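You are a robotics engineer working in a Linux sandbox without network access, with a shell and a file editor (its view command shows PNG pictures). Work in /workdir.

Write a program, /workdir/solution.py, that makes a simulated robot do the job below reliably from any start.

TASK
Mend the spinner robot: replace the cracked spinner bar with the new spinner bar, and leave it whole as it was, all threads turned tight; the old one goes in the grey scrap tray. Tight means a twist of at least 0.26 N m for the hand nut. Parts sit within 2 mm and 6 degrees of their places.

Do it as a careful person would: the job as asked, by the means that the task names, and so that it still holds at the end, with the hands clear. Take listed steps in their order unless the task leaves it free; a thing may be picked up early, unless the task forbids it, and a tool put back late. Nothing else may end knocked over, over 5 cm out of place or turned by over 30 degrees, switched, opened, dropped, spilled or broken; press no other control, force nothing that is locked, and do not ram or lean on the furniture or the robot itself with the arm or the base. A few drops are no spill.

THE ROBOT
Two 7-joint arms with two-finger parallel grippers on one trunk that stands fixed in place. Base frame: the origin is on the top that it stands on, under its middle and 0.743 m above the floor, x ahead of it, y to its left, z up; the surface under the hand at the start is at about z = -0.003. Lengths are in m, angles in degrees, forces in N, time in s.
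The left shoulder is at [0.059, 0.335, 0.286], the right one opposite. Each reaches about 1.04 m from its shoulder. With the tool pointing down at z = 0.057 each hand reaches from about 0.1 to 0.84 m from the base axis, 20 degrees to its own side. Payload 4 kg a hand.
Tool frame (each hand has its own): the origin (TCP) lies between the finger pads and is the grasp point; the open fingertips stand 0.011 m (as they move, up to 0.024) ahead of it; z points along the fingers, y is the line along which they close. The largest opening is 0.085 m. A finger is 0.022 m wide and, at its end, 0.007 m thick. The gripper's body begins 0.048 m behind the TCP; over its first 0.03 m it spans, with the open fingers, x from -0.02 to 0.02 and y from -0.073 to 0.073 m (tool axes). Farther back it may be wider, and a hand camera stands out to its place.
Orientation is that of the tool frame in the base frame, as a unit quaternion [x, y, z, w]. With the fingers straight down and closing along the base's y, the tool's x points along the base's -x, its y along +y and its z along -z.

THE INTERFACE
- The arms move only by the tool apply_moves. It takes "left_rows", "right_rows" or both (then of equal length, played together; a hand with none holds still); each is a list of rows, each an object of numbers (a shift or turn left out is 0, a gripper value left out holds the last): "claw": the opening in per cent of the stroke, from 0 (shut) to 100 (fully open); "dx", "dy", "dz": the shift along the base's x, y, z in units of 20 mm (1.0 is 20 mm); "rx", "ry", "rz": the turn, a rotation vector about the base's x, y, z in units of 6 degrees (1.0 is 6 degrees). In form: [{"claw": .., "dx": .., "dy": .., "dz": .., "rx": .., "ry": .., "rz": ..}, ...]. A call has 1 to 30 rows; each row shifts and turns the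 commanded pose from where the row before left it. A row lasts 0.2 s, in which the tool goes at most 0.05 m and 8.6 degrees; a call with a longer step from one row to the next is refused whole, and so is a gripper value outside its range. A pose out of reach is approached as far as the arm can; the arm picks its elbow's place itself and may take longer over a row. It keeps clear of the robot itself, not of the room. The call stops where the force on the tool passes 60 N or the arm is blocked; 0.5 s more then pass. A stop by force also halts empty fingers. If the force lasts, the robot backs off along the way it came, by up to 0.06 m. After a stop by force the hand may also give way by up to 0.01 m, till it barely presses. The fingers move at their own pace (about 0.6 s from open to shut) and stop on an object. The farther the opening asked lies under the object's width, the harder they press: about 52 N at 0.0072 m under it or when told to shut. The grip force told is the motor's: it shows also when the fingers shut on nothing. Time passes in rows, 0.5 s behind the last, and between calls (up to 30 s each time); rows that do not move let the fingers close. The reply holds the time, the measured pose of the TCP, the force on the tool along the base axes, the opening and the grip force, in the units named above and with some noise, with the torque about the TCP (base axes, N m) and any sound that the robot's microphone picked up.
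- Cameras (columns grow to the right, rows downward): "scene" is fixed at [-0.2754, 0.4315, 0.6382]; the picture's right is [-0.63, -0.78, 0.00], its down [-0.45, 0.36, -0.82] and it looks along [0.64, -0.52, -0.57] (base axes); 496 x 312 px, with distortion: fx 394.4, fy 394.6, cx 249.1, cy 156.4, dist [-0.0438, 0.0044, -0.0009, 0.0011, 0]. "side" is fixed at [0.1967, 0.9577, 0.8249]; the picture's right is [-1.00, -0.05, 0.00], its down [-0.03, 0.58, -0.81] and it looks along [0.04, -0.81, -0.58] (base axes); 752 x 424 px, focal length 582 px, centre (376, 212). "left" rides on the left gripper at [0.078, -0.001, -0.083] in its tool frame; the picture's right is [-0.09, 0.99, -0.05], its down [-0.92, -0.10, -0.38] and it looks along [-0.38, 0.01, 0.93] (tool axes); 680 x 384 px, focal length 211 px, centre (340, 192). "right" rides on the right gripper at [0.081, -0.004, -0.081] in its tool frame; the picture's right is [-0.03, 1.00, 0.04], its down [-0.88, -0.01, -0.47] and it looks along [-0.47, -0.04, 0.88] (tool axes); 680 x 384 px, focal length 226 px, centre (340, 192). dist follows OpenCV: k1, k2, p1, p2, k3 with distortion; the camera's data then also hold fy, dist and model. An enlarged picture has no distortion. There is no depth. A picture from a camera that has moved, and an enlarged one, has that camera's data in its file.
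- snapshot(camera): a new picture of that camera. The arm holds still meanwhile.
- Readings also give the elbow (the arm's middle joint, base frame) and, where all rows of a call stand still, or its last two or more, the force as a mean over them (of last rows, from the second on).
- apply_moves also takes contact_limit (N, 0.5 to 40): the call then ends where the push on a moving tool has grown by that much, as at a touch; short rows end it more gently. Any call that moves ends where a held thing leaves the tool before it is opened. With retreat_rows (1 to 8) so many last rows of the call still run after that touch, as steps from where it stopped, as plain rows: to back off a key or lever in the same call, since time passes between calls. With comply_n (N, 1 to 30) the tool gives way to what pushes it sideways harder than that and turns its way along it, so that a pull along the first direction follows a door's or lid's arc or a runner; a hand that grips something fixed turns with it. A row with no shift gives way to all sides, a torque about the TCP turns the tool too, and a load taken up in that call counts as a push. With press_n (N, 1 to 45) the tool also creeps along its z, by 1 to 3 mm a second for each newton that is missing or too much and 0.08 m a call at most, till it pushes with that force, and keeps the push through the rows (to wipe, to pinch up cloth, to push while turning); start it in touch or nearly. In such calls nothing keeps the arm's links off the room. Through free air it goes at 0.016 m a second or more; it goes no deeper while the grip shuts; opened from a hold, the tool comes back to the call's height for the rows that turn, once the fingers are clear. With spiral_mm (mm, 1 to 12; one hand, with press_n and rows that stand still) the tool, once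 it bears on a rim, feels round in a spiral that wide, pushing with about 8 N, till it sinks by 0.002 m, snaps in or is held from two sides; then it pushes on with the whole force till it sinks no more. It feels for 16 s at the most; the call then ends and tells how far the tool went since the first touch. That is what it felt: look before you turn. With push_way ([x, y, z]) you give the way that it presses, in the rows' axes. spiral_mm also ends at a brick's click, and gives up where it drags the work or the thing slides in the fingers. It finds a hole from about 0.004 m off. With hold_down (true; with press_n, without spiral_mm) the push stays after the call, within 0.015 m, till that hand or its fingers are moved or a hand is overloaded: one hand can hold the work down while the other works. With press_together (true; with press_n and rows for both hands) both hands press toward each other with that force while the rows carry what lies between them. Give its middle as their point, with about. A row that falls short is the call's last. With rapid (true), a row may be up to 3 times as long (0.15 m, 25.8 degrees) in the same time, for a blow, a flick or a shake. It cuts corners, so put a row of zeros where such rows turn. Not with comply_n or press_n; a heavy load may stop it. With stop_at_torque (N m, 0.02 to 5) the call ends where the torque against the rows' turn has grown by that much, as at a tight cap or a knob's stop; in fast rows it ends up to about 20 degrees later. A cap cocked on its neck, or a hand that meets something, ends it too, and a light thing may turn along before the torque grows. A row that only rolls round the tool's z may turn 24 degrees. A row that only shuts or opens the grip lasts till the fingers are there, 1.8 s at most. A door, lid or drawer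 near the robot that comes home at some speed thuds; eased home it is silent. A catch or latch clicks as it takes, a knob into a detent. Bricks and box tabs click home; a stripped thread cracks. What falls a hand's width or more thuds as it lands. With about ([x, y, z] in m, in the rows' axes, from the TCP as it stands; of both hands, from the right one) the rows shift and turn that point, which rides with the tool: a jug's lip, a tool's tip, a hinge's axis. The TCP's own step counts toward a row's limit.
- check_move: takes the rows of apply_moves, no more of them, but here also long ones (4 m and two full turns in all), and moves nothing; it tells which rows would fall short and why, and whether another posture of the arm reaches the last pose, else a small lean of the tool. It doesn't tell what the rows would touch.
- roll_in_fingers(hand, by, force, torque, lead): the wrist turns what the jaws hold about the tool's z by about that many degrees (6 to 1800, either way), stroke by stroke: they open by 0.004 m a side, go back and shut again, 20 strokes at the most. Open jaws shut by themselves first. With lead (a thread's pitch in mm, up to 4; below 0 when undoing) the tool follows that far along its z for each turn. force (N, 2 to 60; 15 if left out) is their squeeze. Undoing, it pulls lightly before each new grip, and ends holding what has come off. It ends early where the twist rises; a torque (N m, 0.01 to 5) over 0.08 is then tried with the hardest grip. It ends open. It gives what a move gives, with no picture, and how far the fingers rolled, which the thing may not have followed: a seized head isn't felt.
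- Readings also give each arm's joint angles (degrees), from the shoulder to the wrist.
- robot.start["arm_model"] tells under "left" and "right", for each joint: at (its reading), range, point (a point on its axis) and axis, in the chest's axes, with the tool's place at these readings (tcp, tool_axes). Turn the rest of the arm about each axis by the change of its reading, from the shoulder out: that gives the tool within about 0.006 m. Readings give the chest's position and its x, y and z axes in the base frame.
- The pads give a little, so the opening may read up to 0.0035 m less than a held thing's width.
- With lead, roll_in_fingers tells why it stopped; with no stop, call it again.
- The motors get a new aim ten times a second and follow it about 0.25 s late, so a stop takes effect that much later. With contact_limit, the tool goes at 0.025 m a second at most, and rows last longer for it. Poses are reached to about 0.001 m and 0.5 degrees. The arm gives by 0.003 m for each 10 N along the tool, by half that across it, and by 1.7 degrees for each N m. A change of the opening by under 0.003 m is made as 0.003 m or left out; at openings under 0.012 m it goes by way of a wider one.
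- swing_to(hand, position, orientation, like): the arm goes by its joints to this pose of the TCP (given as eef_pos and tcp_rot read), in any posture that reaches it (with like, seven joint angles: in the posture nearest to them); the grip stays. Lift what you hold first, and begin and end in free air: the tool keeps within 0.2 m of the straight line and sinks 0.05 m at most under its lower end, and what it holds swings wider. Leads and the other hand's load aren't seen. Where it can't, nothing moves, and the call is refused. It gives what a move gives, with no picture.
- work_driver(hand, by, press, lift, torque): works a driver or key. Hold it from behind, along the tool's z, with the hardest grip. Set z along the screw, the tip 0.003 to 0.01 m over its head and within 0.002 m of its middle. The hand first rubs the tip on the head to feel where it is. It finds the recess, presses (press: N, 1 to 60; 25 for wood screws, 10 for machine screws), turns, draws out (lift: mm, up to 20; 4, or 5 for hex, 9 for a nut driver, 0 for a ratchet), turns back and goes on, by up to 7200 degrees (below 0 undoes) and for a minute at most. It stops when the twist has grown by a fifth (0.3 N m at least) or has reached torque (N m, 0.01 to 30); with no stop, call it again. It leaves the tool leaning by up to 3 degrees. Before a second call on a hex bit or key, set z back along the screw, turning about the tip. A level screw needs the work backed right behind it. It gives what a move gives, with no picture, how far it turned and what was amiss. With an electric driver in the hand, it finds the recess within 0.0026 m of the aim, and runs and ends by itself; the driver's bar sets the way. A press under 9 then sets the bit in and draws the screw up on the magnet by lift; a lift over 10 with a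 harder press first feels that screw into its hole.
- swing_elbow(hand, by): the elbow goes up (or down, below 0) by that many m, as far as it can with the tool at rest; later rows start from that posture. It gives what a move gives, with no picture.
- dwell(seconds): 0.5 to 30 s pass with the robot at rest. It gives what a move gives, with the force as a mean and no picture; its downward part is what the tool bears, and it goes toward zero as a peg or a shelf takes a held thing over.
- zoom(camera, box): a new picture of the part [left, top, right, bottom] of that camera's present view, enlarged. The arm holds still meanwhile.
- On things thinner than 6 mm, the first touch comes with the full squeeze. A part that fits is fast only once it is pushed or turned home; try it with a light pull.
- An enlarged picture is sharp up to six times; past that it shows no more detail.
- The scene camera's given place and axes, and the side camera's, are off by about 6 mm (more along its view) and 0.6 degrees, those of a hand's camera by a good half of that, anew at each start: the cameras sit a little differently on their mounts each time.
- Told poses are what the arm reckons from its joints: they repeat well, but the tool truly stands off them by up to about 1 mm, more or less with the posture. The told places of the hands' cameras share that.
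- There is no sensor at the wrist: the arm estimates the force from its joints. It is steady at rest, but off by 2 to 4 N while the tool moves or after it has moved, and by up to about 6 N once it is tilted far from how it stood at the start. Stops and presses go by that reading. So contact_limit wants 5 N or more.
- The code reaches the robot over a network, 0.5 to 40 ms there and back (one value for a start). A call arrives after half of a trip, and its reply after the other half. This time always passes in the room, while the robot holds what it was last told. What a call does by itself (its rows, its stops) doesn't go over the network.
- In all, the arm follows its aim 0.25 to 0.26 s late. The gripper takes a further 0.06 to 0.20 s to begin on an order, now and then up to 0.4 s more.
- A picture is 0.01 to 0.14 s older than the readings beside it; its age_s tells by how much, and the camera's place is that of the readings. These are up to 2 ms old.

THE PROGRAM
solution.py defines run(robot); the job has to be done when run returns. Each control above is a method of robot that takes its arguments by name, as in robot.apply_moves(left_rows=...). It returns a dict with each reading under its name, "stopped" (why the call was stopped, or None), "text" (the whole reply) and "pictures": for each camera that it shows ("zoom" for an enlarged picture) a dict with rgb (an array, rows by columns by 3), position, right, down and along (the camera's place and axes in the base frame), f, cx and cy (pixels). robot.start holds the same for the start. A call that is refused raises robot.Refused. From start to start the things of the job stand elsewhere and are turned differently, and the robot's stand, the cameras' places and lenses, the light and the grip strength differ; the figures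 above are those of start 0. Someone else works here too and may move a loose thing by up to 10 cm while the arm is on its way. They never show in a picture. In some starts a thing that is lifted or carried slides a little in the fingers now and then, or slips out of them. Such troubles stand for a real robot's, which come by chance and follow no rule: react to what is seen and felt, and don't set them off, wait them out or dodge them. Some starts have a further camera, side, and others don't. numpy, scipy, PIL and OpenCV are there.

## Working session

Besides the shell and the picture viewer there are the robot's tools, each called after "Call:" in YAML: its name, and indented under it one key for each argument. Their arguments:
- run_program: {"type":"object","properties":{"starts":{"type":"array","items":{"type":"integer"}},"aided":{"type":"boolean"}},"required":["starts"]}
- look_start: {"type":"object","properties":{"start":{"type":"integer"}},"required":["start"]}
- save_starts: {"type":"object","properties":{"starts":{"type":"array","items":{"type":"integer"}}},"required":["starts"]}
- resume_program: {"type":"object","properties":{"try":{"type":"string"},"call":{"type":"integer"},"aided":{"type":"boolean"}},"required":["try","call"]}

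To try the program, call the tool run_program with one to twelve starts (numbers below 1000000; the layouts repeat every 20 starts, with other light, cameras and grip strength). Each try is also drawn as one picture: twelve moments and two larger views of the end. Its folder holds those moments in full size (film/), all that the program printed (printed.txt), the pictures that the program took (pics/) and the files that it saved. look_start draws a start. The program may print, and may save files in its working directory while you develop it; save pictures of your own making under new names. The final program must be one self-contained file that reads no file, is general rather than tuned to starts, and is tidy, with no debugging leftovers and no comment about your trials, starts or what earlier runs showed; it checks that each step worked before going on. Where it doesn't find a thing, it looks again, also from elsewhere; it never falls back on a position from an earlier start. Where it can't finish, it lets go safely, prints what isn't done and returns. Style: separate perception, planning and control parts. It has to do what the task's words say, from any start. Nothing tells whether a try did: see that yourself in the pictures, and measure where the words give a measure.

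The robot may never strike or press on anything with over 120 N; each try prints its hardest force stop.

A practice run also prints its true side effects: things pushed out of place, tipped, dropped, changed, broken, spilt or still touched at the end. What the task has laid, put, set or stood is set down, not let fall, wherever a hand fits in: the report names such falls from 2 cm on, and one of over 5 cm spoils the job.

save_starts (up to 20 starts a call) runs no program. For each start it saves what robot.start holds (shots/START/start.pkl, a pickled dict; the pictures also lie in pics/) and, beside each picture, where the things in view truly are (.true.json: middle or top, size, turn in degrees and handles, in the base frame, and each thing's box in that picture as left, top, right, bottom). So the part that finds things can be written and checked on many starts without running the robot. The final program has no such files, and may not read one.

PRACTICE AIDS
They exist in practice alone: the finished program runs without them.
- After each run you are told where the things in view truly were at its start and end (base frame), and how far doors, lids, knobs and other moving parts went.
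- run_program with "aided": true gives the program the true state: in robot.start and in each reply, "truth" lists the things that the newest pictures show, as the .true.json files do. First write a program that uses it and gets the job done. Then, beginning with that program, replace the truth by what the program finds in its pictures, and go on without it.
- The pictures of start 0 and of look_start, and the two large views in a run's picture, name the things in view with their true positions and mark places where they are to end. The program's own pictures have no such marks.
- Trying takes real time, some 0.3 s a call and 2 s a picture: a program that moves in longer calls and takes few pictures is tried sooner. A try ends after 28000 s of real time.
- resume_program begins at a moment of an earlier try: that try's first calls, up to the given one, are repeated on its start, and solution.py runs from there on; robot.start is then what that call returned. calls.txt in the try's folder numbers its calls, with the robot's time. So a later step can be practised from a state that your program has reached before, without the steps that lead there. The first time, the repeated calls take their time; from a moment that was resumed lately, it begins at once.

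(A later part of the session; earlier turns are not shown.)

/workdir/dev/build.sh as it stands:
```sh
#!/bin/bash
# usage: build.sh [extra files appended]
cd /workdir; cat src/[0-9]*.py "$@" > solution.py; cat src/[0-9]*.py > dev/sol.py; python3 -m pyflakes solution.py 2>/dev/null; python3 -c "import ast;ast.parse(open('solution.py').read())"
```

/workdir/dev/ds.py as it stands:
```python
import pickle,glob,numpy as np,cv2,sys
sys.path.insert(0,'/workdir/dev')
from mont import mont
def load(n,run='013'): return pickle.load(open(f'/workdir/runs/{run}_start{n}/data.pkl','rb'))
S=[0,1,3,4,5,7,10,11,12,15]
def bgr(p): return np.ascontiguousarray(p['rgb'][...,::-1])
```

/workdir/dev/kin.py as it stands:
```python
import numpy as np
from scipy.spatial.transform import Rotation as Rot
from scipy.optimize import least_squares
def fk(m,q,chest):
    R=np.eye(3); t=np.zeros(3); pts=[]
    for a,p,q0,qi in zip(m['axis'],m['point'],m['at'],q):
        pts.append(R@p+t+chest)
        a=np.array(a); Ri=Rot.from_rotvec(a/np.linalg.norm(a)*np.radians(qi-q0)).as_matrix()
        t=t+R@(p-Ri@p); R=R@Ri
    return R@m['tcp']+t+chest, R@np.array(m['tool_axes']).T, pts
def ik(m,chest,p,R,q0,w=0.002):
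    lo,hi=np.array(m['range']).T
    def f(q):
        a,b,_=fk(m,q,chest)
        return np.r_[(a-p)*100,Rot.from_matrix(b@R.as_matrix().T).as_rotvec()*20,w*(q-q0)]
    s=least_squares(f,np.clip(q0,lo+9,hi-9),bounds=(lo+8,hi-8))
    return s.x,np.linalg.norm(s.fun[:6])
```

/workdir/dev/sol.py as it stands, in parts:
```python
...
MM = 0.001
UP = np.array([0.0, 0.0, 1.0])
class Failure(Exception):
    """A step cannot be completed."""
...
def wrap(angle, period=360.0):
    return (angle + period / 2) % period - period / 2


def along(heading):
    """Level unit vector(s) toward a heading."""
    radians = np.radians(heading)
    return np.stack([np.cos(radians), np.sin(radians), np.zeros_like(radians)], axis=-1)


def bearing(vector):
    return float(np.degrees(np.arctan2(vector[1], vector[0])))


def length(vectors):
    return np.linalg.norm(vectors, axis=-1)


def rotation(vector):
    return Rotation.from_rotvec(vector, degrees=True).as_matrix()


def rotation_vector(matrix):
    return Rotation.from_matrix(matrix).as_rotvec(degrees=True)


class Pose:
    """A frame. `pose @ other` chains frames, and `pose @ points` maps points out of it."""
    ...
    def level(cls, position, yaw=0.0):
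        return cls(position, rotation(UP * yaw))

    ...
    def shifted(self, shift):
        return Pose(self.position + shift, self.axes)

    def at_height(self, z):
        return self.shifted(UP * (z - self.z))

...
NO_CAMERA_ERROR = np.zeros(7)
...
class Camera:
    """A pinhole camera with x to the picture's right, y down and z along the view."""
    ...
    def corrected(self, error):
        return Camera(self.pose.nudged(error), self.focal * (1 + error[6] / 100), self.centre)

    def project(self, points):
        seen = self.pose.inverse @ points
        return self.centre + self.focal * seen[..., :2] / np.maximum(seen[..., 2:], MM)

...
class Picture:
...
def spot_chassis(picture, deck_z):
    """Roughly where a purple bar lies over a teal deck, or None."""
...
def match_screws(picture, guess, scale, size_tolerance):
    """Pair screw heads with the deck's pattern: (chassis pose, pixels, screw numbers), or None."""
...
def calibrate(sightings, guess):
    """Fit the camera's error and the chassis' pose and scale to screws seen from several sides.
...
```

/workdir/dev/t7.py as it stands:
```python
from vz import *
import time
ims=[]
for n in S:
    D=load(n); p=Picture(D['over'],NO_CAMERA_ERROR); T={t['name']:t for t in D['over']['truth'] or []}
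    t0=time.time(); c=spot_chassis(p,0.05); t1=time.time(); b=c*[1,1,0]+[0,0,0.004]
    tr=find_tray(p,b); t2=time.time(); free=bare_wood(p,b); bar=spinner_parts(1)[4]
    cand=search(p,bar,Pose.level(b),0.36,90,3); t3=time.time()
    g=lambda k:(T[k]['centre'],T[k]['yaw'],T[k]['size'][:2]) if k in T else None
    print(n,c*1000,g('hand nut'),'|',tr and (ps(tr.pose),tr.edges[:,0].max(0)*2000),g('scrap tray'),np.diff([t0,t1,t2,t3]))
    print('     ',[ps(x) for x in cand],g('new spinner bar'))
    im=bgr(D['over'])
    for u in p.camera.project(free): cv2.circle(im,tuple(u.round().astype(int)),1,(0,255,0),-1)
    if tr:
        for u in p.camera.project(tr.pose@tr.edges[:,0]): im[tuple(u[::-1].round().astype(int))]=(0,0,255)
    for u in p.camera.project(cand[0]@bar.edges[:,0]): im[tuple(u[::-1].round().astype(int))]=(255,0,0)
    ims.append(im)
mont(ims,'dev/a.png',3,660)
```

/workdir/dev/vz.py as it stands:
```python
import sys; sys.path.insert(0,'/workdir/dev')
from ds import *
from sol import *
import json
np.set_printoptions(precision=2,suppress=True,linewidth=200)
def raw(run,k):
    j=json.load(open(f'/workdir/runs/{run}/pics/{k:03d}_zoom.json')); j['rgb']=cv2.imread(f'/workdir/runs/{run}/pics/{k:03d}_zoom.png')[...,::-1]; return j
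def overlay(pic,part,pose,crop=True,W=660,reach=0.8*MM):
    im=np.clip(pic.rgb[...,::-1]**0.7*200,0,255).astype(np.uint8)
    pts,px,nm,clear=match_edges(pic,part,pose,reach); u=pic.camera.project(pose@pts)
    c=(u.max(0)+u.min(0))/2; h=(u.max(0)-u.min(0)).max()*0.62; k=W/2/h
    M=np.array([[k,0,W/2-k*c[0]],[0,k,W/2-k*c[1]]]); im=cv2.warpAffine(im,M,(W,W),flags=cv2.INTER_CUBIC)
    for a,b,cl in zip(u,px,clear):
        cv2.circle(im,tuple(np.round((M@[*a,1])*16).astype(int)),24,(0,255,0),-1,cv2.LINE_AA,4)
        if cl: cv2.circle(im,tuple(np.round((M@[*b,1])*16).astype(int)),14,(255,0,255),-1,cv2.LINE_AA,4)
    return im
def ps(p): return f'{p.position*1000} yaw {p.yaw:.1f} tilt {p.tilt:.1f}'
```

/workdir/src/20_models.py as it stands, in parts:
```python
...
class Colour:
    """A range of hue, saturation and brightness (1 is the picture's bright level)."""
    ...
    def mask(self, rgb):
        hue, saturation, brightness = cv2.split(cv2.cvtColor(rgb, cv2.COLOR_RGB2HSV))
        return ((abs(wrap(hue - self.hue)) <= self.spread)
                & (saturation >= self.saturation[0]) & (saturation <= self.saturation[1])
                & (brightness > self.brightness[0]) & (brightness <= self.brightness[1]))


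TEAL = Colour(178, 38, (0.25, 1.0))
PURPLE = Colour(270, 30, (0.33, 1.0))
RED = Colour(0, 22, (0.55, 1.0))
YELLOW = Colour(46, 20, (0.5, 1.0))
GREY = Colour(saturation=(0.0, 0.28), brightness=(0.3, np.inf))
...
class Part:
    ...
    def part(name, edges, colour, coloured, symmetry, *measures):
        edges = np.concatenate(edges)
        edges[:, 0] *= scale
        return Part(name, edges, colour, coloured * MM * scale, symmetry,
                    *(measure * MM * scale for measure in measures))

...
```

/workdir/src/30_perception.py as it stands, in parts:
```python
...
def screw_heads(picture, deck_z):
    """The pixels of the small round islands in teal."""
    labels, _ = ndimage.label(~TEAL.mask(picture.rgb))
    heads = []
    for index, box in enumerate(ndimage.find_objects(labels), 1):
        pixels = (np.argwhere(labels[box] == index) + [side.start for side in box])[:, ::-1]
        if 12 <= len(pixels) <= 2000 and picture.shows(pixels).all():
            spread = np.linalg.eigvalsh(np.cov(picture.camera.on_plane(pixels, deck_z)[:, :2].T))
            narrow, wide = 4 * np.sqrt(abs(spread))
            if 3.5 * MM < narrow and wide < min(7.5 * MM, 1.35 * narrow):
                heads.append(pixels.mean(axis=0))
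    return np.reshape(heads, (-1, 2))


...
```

```bash
cd /workdir && python3 - <<'E'
import re
p='src/20_models.py'; s=open(p).read()
s=s.replace("TEAL = Colour(178, 38, (0.25, 1.0))","TEAL = Colour(176, 36, (0.2, 1.0))").replace("PURPLE = Colour(270, 30, (0.33, 1.0))","PURPLE = Colour(278, 36, (0.23, 1.0))").replace("RED = Colour(0, 22, (0.55, 1.0))","RED = Colour(0, 21, (0.45, 1.0))").replace("YELLOW = Colour(46, 20, (0.5, 1.0))","YELLOW = Colour(46, 20, (0.42, 1.0))")
open(p,'w').write(s)
p='src/30_perception.py'; s=open(p).read()
s=s.replace("""    labels, _ = ndimage.label(~TEAL.mask(picture.rgb))
""","""    tealness = picture.rgb @ (-1.0, 0.6, 0.4) / (picture.rgb.max(axis=2) + 0.02)
    deck = tealness[TEAL.mask(picture.rgb)]
    labels, _ = ndimage.label(tealness < 0.5 * np.median(np.append(deck, 0.3)))
""")
open(p,'w').write(s)
E
dev/build.sh; python3 dev/t7.py | cut -c1-220
```

```text
0 [356.3   5.7  50. ] ([0.361, 0.006, 0.086], -48.0, [0.037, 0.032]) | ('[ 362.37 -203.94    4.  ] yaw 72.3 tilt 0.0', array([216.31,  96.64,  53.  ])) ([0.362, -0.211, 0.018], 73.0, [0.215, 0.095]) [0.12 0.6  1.77]
      ['[223.38 180.16   4.  ] yaw 57.9 tilt 0.0', '[ 566.76 -138.3     4.  ] yaw -90.0 tilt 0.0', '[572.3   44.47   4.  ] yaw -90.0 tilt 0.0'] ([0.223, 0.175, 0.011], -124.0, [0.143, 0.031])
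1 [343.7  24.3  50. ] None | ('[ 387.74 -169.51    4.  ] yaw 78.7 tilt 0.0', array([208.28,  91.78,  53.  ])) None [0.08 0.59 1.72]
      ['[260.62 -92.01   4.  ] yaw -77.1 tilt 0.0', '[ 335.39 -103.08    4.  ] yaw 77.1 tilt 0.0', '[543.08 -39.39   4.  ] yaw -90.0 tilt 0.0'] None
3 [312.3 -57.1  50. ] ([0.313, -0.053, 0.09], -69.0, [0.037, 0.032]) | ('[ 372.41 -280.7     4.  ] yaw 83.3 tilt 0.0', array([206.23,  84.82,  53.  ])) ([0.368, -0.281, 0.022], -96.0, [0.203, 0.084]) [0.08 0.57 1.67]
      ['[295.68 208.75   4.  ] yaw 0.0 tilt 0.0', '[ 301.22 -328.48    4.  ] yaw 83.6 tilt 0.0', '[334.45  95.21   4.  ] yaw 83.6 tilt 0.0'] ([0.291, 0.209, 0.016], -3.0, [0.145, 0.031])
4 [344.2 -49.6  50. ] ([0.353, -0.049, 0.083], -117.0, [0.038, 0.033]) | ('[ 384.74 -241.74    4.  ] yaw -82.5 tilt 0.0', array([184.81,  90.44,  53.  ])) ([0.387, -0.245, 0.013], 97.0, [0.189, 0.091]) [0.08 0.55 1.71]
      ['[335.89 196.86   4.  ] yaw -32.1 tilt 0.0', '[ 571.28 -260.06    4.  ] yaw -90.0 tilt 0.0', '[582.35 -82.83   4.  ] yaw 77.1 tilt 0.0'] ([0.337, 0.209, 0.008], 145.0, [0.148, 0.032])
5 [266.5   1.   50. ] ([0.269, 0.001, 0.085], -78.0, [0.037, 0.032]) | ('[ 353.85 -209.18    4.  ] yaw -79.3 tilt 0.0', array([205.54,  91.69,  53.  ])) ([0.353, -0.214, 0.017], 101.0, [0.207, 0.091]) [0.08 0.54 1.72]
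      ['[183.42 197.62   4.  ] yaw 57.9 tilt 0.0', '[ 291.42 -256.54    4.  ] yaw -77.1 tilt 0.0', '[ 421.58 -248.23    4.  ] yaw -83.6 tilt 0.0'] ([0.183, 0.199, 0.012], 58.0, [0.143, 0.031])
7 [345.6 134.5  50. ] ([0.36, 0.141, 0.088], -92.0, [0.037, 0.032]) | ('[ 349.4 -113.1    4. ] yaw 82.9 tilt 0.0', array([199.2 ,  93.27,  53.  ])) ([0.352, -0.11, 0.021], 83.0, [0.191, 0.092]) [0.08 0.53 1.7 ]
      ['[359.45 372.65   4.  ] yaw 0.0 tilt 0.0', '[558.83  23.73   4.  ] yaw 77.1 tilt 0.0', '[ 544.98 -145.19    4.  ] yaw 90.0 tilt 0.0'] ([0.364, 0.377, 0.015], 178.0, [0.143, 0.031])
10 [380.5 222.4  50. ] ([0.387, 0.223, 0.079], -107.0, [0.035, 0.03]) | ('[397.13 -30.46   4.  ] yaw 77.7 tilt 0.0', array([214.86,  86.21,  53.  ])) ([0.396, -0.042, 0.015], 78.0, [0.211, 0.088]) [0.08 0.51 1.71]
      ['[266.96 250.09   4.  ] yaw 90.0 tilt 0.0', '[549.42 153.17   4.  ] yaw 77.1 tilt 0.0', '[535.58 -21.29   4.  ] yaw -77.1 tilt 0.0'] ([0.265, 0.25, 0.009], -91.0, [0.137, 0.03])
11 [367.9 105.7  50. ] ([0.373, 0.107, 0.084], -78.0, [0.036, 0.031]) | ('[400.49 -99.39   4.  ] yaw 79.3 tilt 0.0', array([214.78,  95.67,  53.  ])) ([0.399, -0.102, 0.018], 79.0, [0.202, 0.094]) [0.07 0.52 1.72]
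      ['[306.98 321.7    4.  ] yaw 45.0 tilt 0.0', '[539.59 -68.76   4.  ] yaw 83.6 tilt 0.0', '[340.21 396.47   4.  ] yaw -6.4 tilt 0.0'] ([0.307, 0.32, 0.012], 47.0, [0.142, 0.031])
12 [365.4 133.9  50. ] ([0.376, 0.137, 0.083], -85.0, [0.037, 0.032]) | ('[ 370.4 -162.1    4. ] yaw 90.0 tilt 0.0', array([196.,  94.,  53.])) ([0.371, -0.165, 0.015], 90.0, [0.188, 0.095]) [0.07 0.51 1.73]
      ['[257.4   39.75   4.  ] yaw -64.3 tilt 0.0', '[ 304.48 -212.25    4.  ] yaw -90.0 tilt 0.0', '[401.4    6.52   4.  ] yaw 83.6 tilt 0.0'] ([0.259, 0.041, 0.011], 113.0, [0.142, 0.031])
15 [384.1  87.5  50. ] ([0.4, 0.091, 0.083], -91.0, [0.037, 0.032]) | ('[ 386.81 -136.55    4.  ] yaw 85.9 tilt 0.0', array([200.63,  91.2 ,  53.  ])) ([0.393, -0.144, 0.016], 86.0, [0.193, 0.092]) [0.07 0.46 1.69]
      ['[306.56 353.35   4.  ] yaw 12.9 tilt 0.0', '[ 536.41 -120.19    4.  ] yaw 83.6 tilt 0.0', '[575.18  40.42   4.  ] yaw 64.3 tilt 0.0'] ([0.31, 0.356, 0.01], 12.0, [0.143, 0.031])
```

View /workdir/dev/a.png

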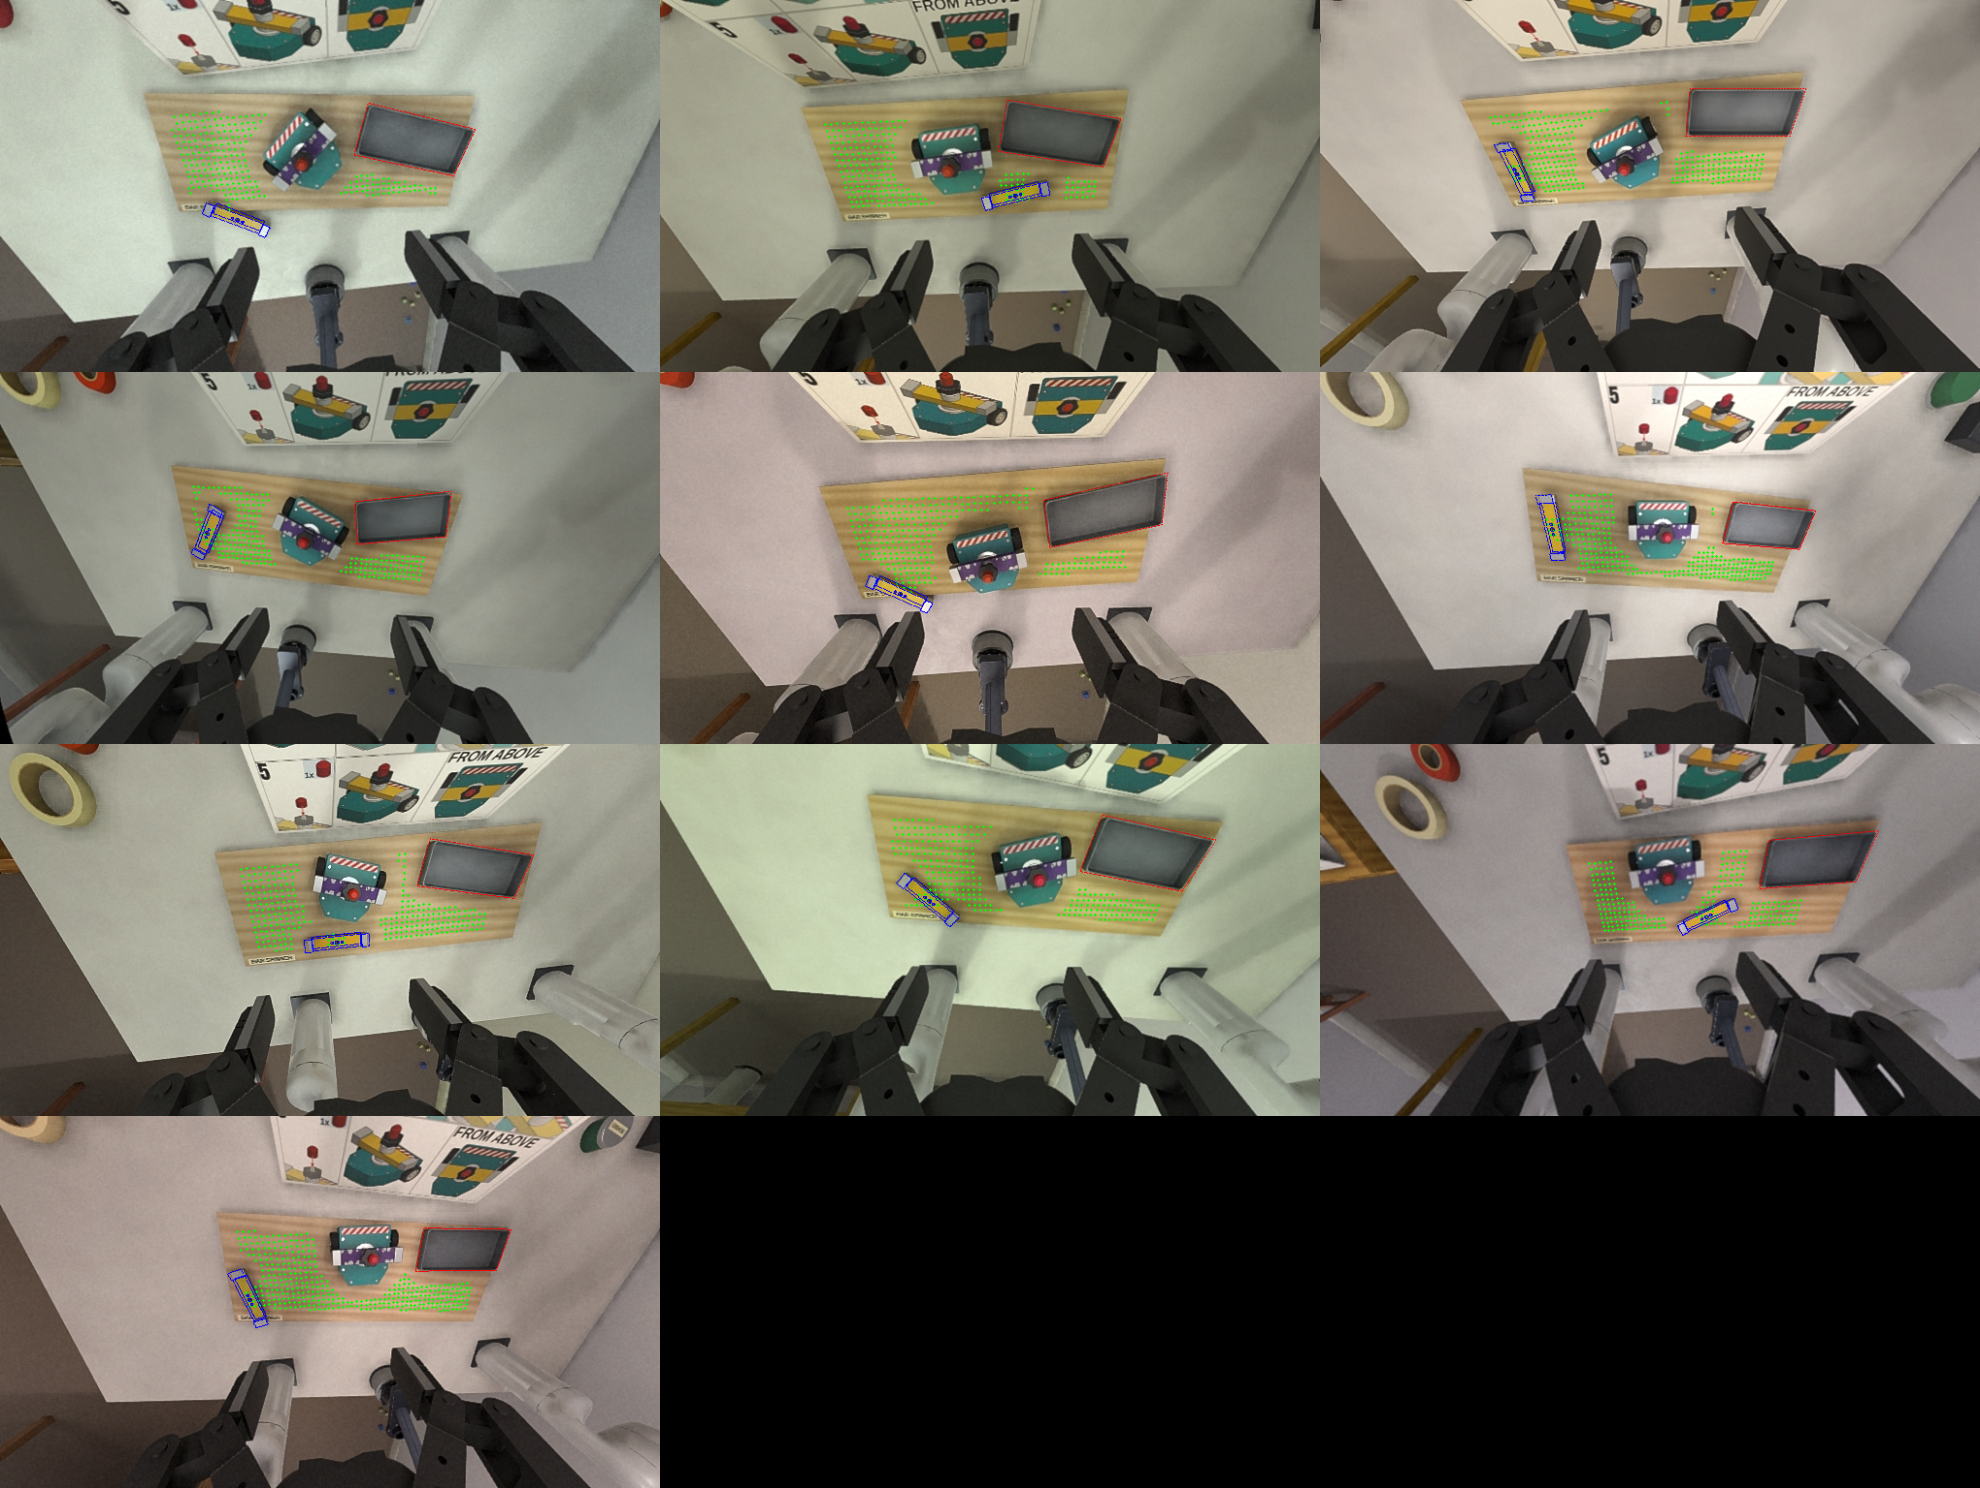

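```bash
cd /workdir && cat > src/40_planning.py <<'E'

# ======================================================================================
# Planning
# ======================================================================================

# A hand's pose is its tool frame turned upright: x toward its camera, z from the fingers to the wrist.
TOOL_TO_HAND = np.diag([1.0, -1.0, -1.0])
WRIST = 0.31 * UP
WRIST_REACH = (0.295, 0.715)
FINGERTIP_EDGE = np.array([0.011, 0.0, -0.024])
GRIP_HEIGHT = 25 * MM           # of the TCP over the underside of the part that it grips
FINGER_PLAY = 16 * MM           # by which the open fingers are wider than the part
HOLDER_LEAN = 56.0


class Reach:
    """Which hand poses suit an arm."""

    def __init__(self, shoulder):
        self.shoulder = shoulder
        self.side = float(np.sign(shoulder[1]))

    def easy_heading(self, position):
        return bearing(position - self.shoulder) - 45 * self.side

    def twist(self, hand):
        return wrap(hand.yaw - self.easy_heading(hand.position))

    def margin(self, hand):
        distance = length(hand @ WRIST - self.shoulder)
        return min(distance - WRIST_REACH[0], WRIST_REACH[1] - distance)

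    def posture(self, hand):
        """Rough joint angles for a hand pose, with the elbow up over the line to the wrist."""
        toward = bearing(hand @ WRIST - self.shoulder)
        forearm = Rotation.from_euler("ZY", (toward, 120), degrees=True)
        tool = Rotation.from_matrix(hand.axes @ np.diag([-1.0, 1.0, -1.0]))
        roll, bend, spin = (forearm.inv() * tool).as_euler("ZYZ", degrees=True)
        return [-self.side * toward, 28.0, 0.0, 92.0, -self.side * roll, bend, self.side * spin]


def hand_boxes(gap):
    """The fingertips, fingers, knuckles, body and camera of a hand, as (low, high) corners."""
    tip, finger, knuckle = gap / 2 + 0.009, gap / 2 + 0.02, gap / 4 + 0.052
    return np.array([((-0.011, -tip, -0.024), (0.011, tip, -0.01)),
                     ((-0.015, -finger, -0.01), (0.015, finger, 0.015)),
                     ((-0.02, -knuckle, 0.015), (0.02, knuckle, 0.08)),
                     ((-0.05, -0.045, 0.06), (0.05, 0.045, 0.3)),
                     ((0.05, -0.025, 0.065), (0.11, 0.025, 0.13))])


def clearance(hand, gap, obstacles):
    """The least distance between a hand and some points."""
    points, boxes = (hand.inverse @ obstacles)[:, None], hand_boxes(gap)
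    return float(length(np.maximum(0, np.maximum(boxes[:, 0] - points, points - boxes[:, 1]))).min())


def awkwardness(reach, hand, gap, obstacles):
    """How badly a hand pose suits an arm among obstacles; from 10 on it is not to be used."""
    out_of_reach = reach.margin(hand) < 0 or abs(reach.twist(hand)) > 115
    crowding = max(0.0, 1 - clearance(hand, gap, obstacles) / 0.03)
    return 100 * out_of_reach + 10 * crowding ** 3 + (reach.twist(hand) / 100) ** 2 + hand.tilt / 5


def equivalents(part, pose):
    """The poses that cannot be told from this one."""
    return [pose @ Pose.level((0, 0, 0), turn) for turn in np.arange(0, 360, part.symmetry or 30)]


def grasps(part, leans=(0,)):
    """Hand poses that grip a part across its width, leaning about the line along which they close."""
    return [pose @ Pose(UP * (GRIP_HEIGHT + FINGERTIP_EDGE[2] + FINGERTIP_EDGE[0] * np.radians(abs(lean))),
                        rotation((0, lean, 0))) @ Pose(-UP * FINGERTIP_EDGE[2])
            for pose in equivalents(part, part.pose) for lean in leans]


def parking_spot(reach, free_points, shaft, obstacles):
    """A bare spot near the shaft that the arm reaches, with room all round for its fingers."""
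    def cost(point):
        room = length((obstacles - point)[:, :2]).min()
        margin = reach.margin(Pose(point + UP * GRIP_HEIGHT))
        return length((point - shaft)[:2]) + 5 * max(0, 0.06 - room) + 50 * max(0, 0.015 - margin)

    return min(free_points, key=cost)


def holder_pose(reach, spot):
    """The shut hand lying low, camera beneath it, with its fingertips on a spot of the bar."""
    poses = []
    for heading in reach.side * np.arange(90, 30, -5):
        axes = rotation(UP * heading) @ rotation((0, HOLDER_LEAN, 0))
        poses.append(Pose(spot - axes @ FINGERTIP_EDGE, axes))
    return max(poses, key=lambda pose: min(reach.margin(pose), 0.04))


def viewpoint(target, heading, distance, offset=(0.0, 0.0), lean=(0, 0, 0)):
    """The hand pose that has the target at a distance ahead of the fingers, offset in the hand's x and y."""
    axes = rotation(lean) @ rotation(UP * heading)
    return Pose(target - axes @ (*offset, -distance), axes)


def calibration_views(reach, deck):
    """Views of the deck that differ in heading, lean, distance and place in the picture."""
    easy, outward = reach.easy_heading(deck), along(bearing(deck - reach.shoulder))
    views = [viewpoint(deck, easy + reach.side * turn, distance, offset, outward * lean * reach.side)
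             for turn, lean, distance, offset in ((85, 0, 0.105, (0, 0)), (60, 0, 0.16, (0.03, 0.08)),
                                                  (30, -20, 0.12, (0.03, 0)), (0, 0, 0.125, (0.1, 0)),
                                                  (-30, 20, 0.12, (0.03, 0)), (-60, 0, 0.16, (0.03, -0.08)),
                                                  (-95, 0, 0.105, (0, 0)))]
    return [view for view in views if reach.margin(view) > 0]

E
cat > src/50_control.py <<'E'

# ======================================================================================
# Control
# ======================================================================================

STROKE = 85 * MM
GIVE_PER_NEWTON = 0.4 * MM      # of the arm and the pads together, along the fingers
MOST_ROWS = 30


def rows_for(shift=(0, 0, 0), turn=(0, 0, 0), count=1):
    values = np.r_[np.divide(shift, 0.02), np.divide(turn, 6.0)] / count
    return [dict(zip(("dx", "dy", "dz", "rx", "ry", "rz"), map(float, values))) for _ in range(count)]


def claw_row(gap):
    return {"claw": float(np.clip(100 * gap / STROKE, 0, 100))}


class Arm:
    """One arm with its gripper and its camera."""

    def __init__(self, robot, name, readings):
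        self.robot, self.name, self.readings = robot, name, readings
        chest = Pose(readings["chest position"], np.transpose(readings["chest axes"]))
        self.reach = Reach(chest @ readings["arm_model"][name]["point"][1])
        picture = Picture(readings["pictures"][name], NO_CAMERA_ERROR)
        self.frame_size = np.array(picture.rgb.shape[1::-1], float)
        self.mount = Camera(self.hand.inverse @ picture.camera.pose, picture.camera.focal, picture.camera.centre)
        self.camera_error = NO_CAMERA_ERROR
        self.pressed = 0.0      # how far the arm's aim lies under where the hand bears

    @property
    def hand(self):
        axes = Rotation.from_quat(self.reading("tcp_rot")).as_matrix()
        return Pose(self.reading("eef_pos"), axes @ TOOL_TO_HAND)

    @property
    def gap(self):
        return self.reading("finger_gap")

    def reading(self, name):
        return self.readings[f"{self.name}_{name}"]

    def call(self, control, **arguments):
        reply = getattr(self.robot, control)(**arguments)
        self.readings.update(reply)
        return reply

    def play(self, rows, **options):
        """Run rows; gives why they were stopped, or None."""
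        for first in range(0, len(rows), MOST_ROWS):
            reply = self.call("apply_moves", **{f"{self.name}_rows": rows[first:first + MOST_ROWS]}, **options)
            if reply["stopped"]:
                return reply["stopped"]
        return None

    def look(self, target=None, radius=None):
        """A picture of all that the camera sees, or an enlarged one of a radius round a target."""
        if target is None:
            return Picture(self.call("snapshot", camera=self.name)["pictures"][self.name], self.camera_error)
        camera, target = self.mount.corrected(self.camera_error), self.hand.inverse @ target
        share = 2 * radius * camera.focal / max((camera.pose.inverse @ target)[2], MM) / self.frame_size[1]
        half = np.clip(share, 1 / 6, 1) * self.frame_size / 2
        middle = np.clip(camera.project(target), half, self.frame_size - half)
        reply = self.call("zoom", camera=self.name, box=[float(side) for side in (*middle - half, *middle + half)])
        return Picture(reply["pictures"]["zoom"], self.camera_error)

    def rows_to(self, goal, step):
        """Rows along the straight line to a pose, turning the way that does not wind up the wrist."""
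        start = self.hand
        first, last = (self.reach.easy_heading(pose.position) + self.reach.twist(pose) for pose in (start, goal))
        shift = goal.position - start.position
        count = int(max(length(shift) / step, np.hypot(last - first, length(goal.lean - start.lean)) / 7.5)) + 1
        axes = [rotation(lean) @ rotation(UP * heading) for lean, heading
                in zip(np.linspace(start.lean, goal.lean, count + 1), np.linspace(first, last, count + 1))]
        return [rows_for(shift / count, rotation_vector(after @ before.T))[0] for before, after in zip(axes, axes[1:])]

    def move(self, goal, step=0.035, gap=None):
        """Go through free air and come to rest."""
        rows = self.rows_to(goal, step) + rows_for()
        if gap is not None:
            rows[0].update(claw_row(gap))
        stopped = self.play(rows)
        if stopped:
            raise Failure(f"the {self.name} arm was stopped: {stopped}")

    def travel(self, goal, safe_z, gap=None):
        """Go to a pose, crossing over no lower than a safe height."""
        if length((goal.position - self.hand.position)[:2]) > 0.01 or abs(wrap(goal.yaw - self.hand.yaw)) > 10:
            if self.hand.z < safe_z - 5 * MM:
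                self.move(self.hand.at_height(safe_z))
            if goal.z < safe_z:
                self.move(goal.at_height(safe_z), gap=gap)
        self.move(goal, gap=gap)

    def swing(self, goal):
        orientation = Rotation.from_matrix(goal.axes @ TOOL_TO_HAND).as_quat()
        reply = self.call("swing_to", hand=self.name, position=goal.position.tolist(),
                          orientation=orientation.tolist(), like=[float(q) for q in self.reach.posture(goal)])
        if reply["stopped"]:
            raise Failure(f"the {self.name} arm was stopped: {reply['stopped']}")

    def feel_to(self, goal, step=2.5 * MM):
        """Go slowly toward a pose; tells whether a touch ended the move."""
        return bool(self.play(self.rows_to(goal, step), contact_limit=6.0))

    def set_gap(self, gap):
        self.play([claw_row(gap)])

    def press_rows(self, force):
        """Rows that change the hand's downward push to this force."""
        change, self.pressed = force * GIVE_PER_NEWTON - self.pressed, force * GIVE_PER_NEWTON
        return rows_for(-UP * change, count=int(abs(change) / (5 * MM)) + 1) if change else []

    def press(self, force):
        self.play(self.press_rows(force))

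    def turn_rows(self, angle, pitch=0.0):
        return rows_for(UP * pitch * angle / 360, UP * angle, int(abs(angle) / 23.5) + 1)

E
cat > dev/job_a.py <<'E'
import pickle
def run(robot):
    rd=dict(robot.start); L=Arm(robot,'left',rd); R=Arm(robot,'right',rd); log=[]
    oc=Arm.call
    def call(self,control,**a):
        r=oc(self,control,**a)
        if control in('zoom','snapshot'): log.append(dict(list(r['pictures'].values())[0],arm=self.name,truth=r.get('truth'),hand=(self.hand.position,self.hand.axes)))
        return r
    Arm.call=call
    def st(a,tag): print(tag,rd['t'],a.reading('joint angles'),a.reading('elbow'))
    y=(L.hand.position[1]+R.hand.position[1])/2
    try:
        R.swing(Pose((0.38,y-0.33,0.34))); L.swing(Pose((0.37,y,0.34)))
        c=spot_chassis(L.look(),0.045); ch=Pose.level(c,-90)
        for A in (L,R):
            if A is R: L.move(Pose((0.36,c[1]+0.38,0.3)))
            sg=[]
            for v in calibration_views(A.reach,ch.position):
                A.move(v); p=A.look(ch@(0,-0.012,0),0.075); m=match_screws(p,ch,1,0.15)
                if m and len(m[2])>=4: sg.append((p.told_camera,m[1],m[2])); g=m[0]
            e,ch,s,mis=calibrate(sg,g); print(rd['t'],len(sg),e.round(2),(ch.position*1000).round(1),round(ch.yaw,1),round(s,4),round(mis,2))
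        spot=ch@(0.038,0,0.022*s); h=holder_pose(R.reach,spot); print('holder',h.yaw,np.round(R.reach.posture(h)))
        R.move(Pose((0.38,c[1]-0.3,0.3)))
        stage=h.shifted(along(h.yaw)*0.04+UP*0.13)
        R.swing(stage); st(R,'swung'); R.move(h.shifted(UP*0.012),gap=0); st(R,'low'); print((R.hand.position-h.position).round(4),R.reading('contact_force'))
        L.move(viewpoint(ch.position,L.reach.easy_heading(ch.position)+100,0.135)); L.look(ch.position,0.12)
        robot.snapshot(camera='scene')
        L.move(Pose((0.36,c[1]+0.2,0.3)))
        R.move(stage); st(R,'back'); R.move(Pose((0.38,c[1]-0.3,0.3))); st(R,'home by rows')
    finally: pickle.dump(log,open('data.pkl','wb'))
E
dev/build.sh dev/job_a.py; cat > dev/t9.py <<'E'
from vz import *
from kin import fk
st=pickle.load(open('shots/0/start.pkl','rb'))
for side in ('left','right'):
    m=st['arm_model'][side]; r=Reach(np.array(m['point'][1])+st['chest position'])
    for h in (Pose.level((0.37,0,0.3),20),holder_pose(r,np.array([0.35,0.1,0.06]))):
        q=r.posture(h); p,R,_=fk(m,q,np.array(st['chest position'])); print(side,np.round(q),p,rotation_vector(R@TOOL_TO_HAND@h.axes.T))
E
python3 dev/t9.py
```

```text
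left [ 47.  28.   0.  92.  -0.  60. -67.] [ 0.38 -0.02  0.19] [-0. -0. -0.]
left [ -5.  28.   0.  92.  53.  85. -57.] [0.44 0.61 0.33] [ 92.13   8.52 -53.42]
right [ 47.  28.   0.  92.  -0.  60. -27.] [0.38 0.01 0.19] [ 0.01 -0.   -0.  ]
right [ 29.  28.   0.  92.  69.  51. -77.] [ 0.69 -0.23  0.33] [-103.86  -58.11   68.71]
```

```bash
cd /workdir && sed -i 's/92.0, -self.side \* roll/92.0, self.side * roll/' src/40_planning.py && dev/build.sh dev/job_a.py && python3 dev/t9.py
```

```text
left [ 47.  28.   0.  92.   0.  60. -67.] [ 0.38 -0.02  0.19] [-0. -0. -0.]
left [ -5.  28.   0.  92. -53.  85. -57.] [0.48 0.12 0.33] [ 0. -0.  0.]
right [ 47.  28.   0.  92.   0.  60. -27.] [0.38 0.01 0.19] [ 0.01 -0.   -0.  ]
right [ 29.  28.   0.  92. -69.  51. -77.] [0.47 0.16 0.33] [ 0.   -0.01 -0.  ]
```

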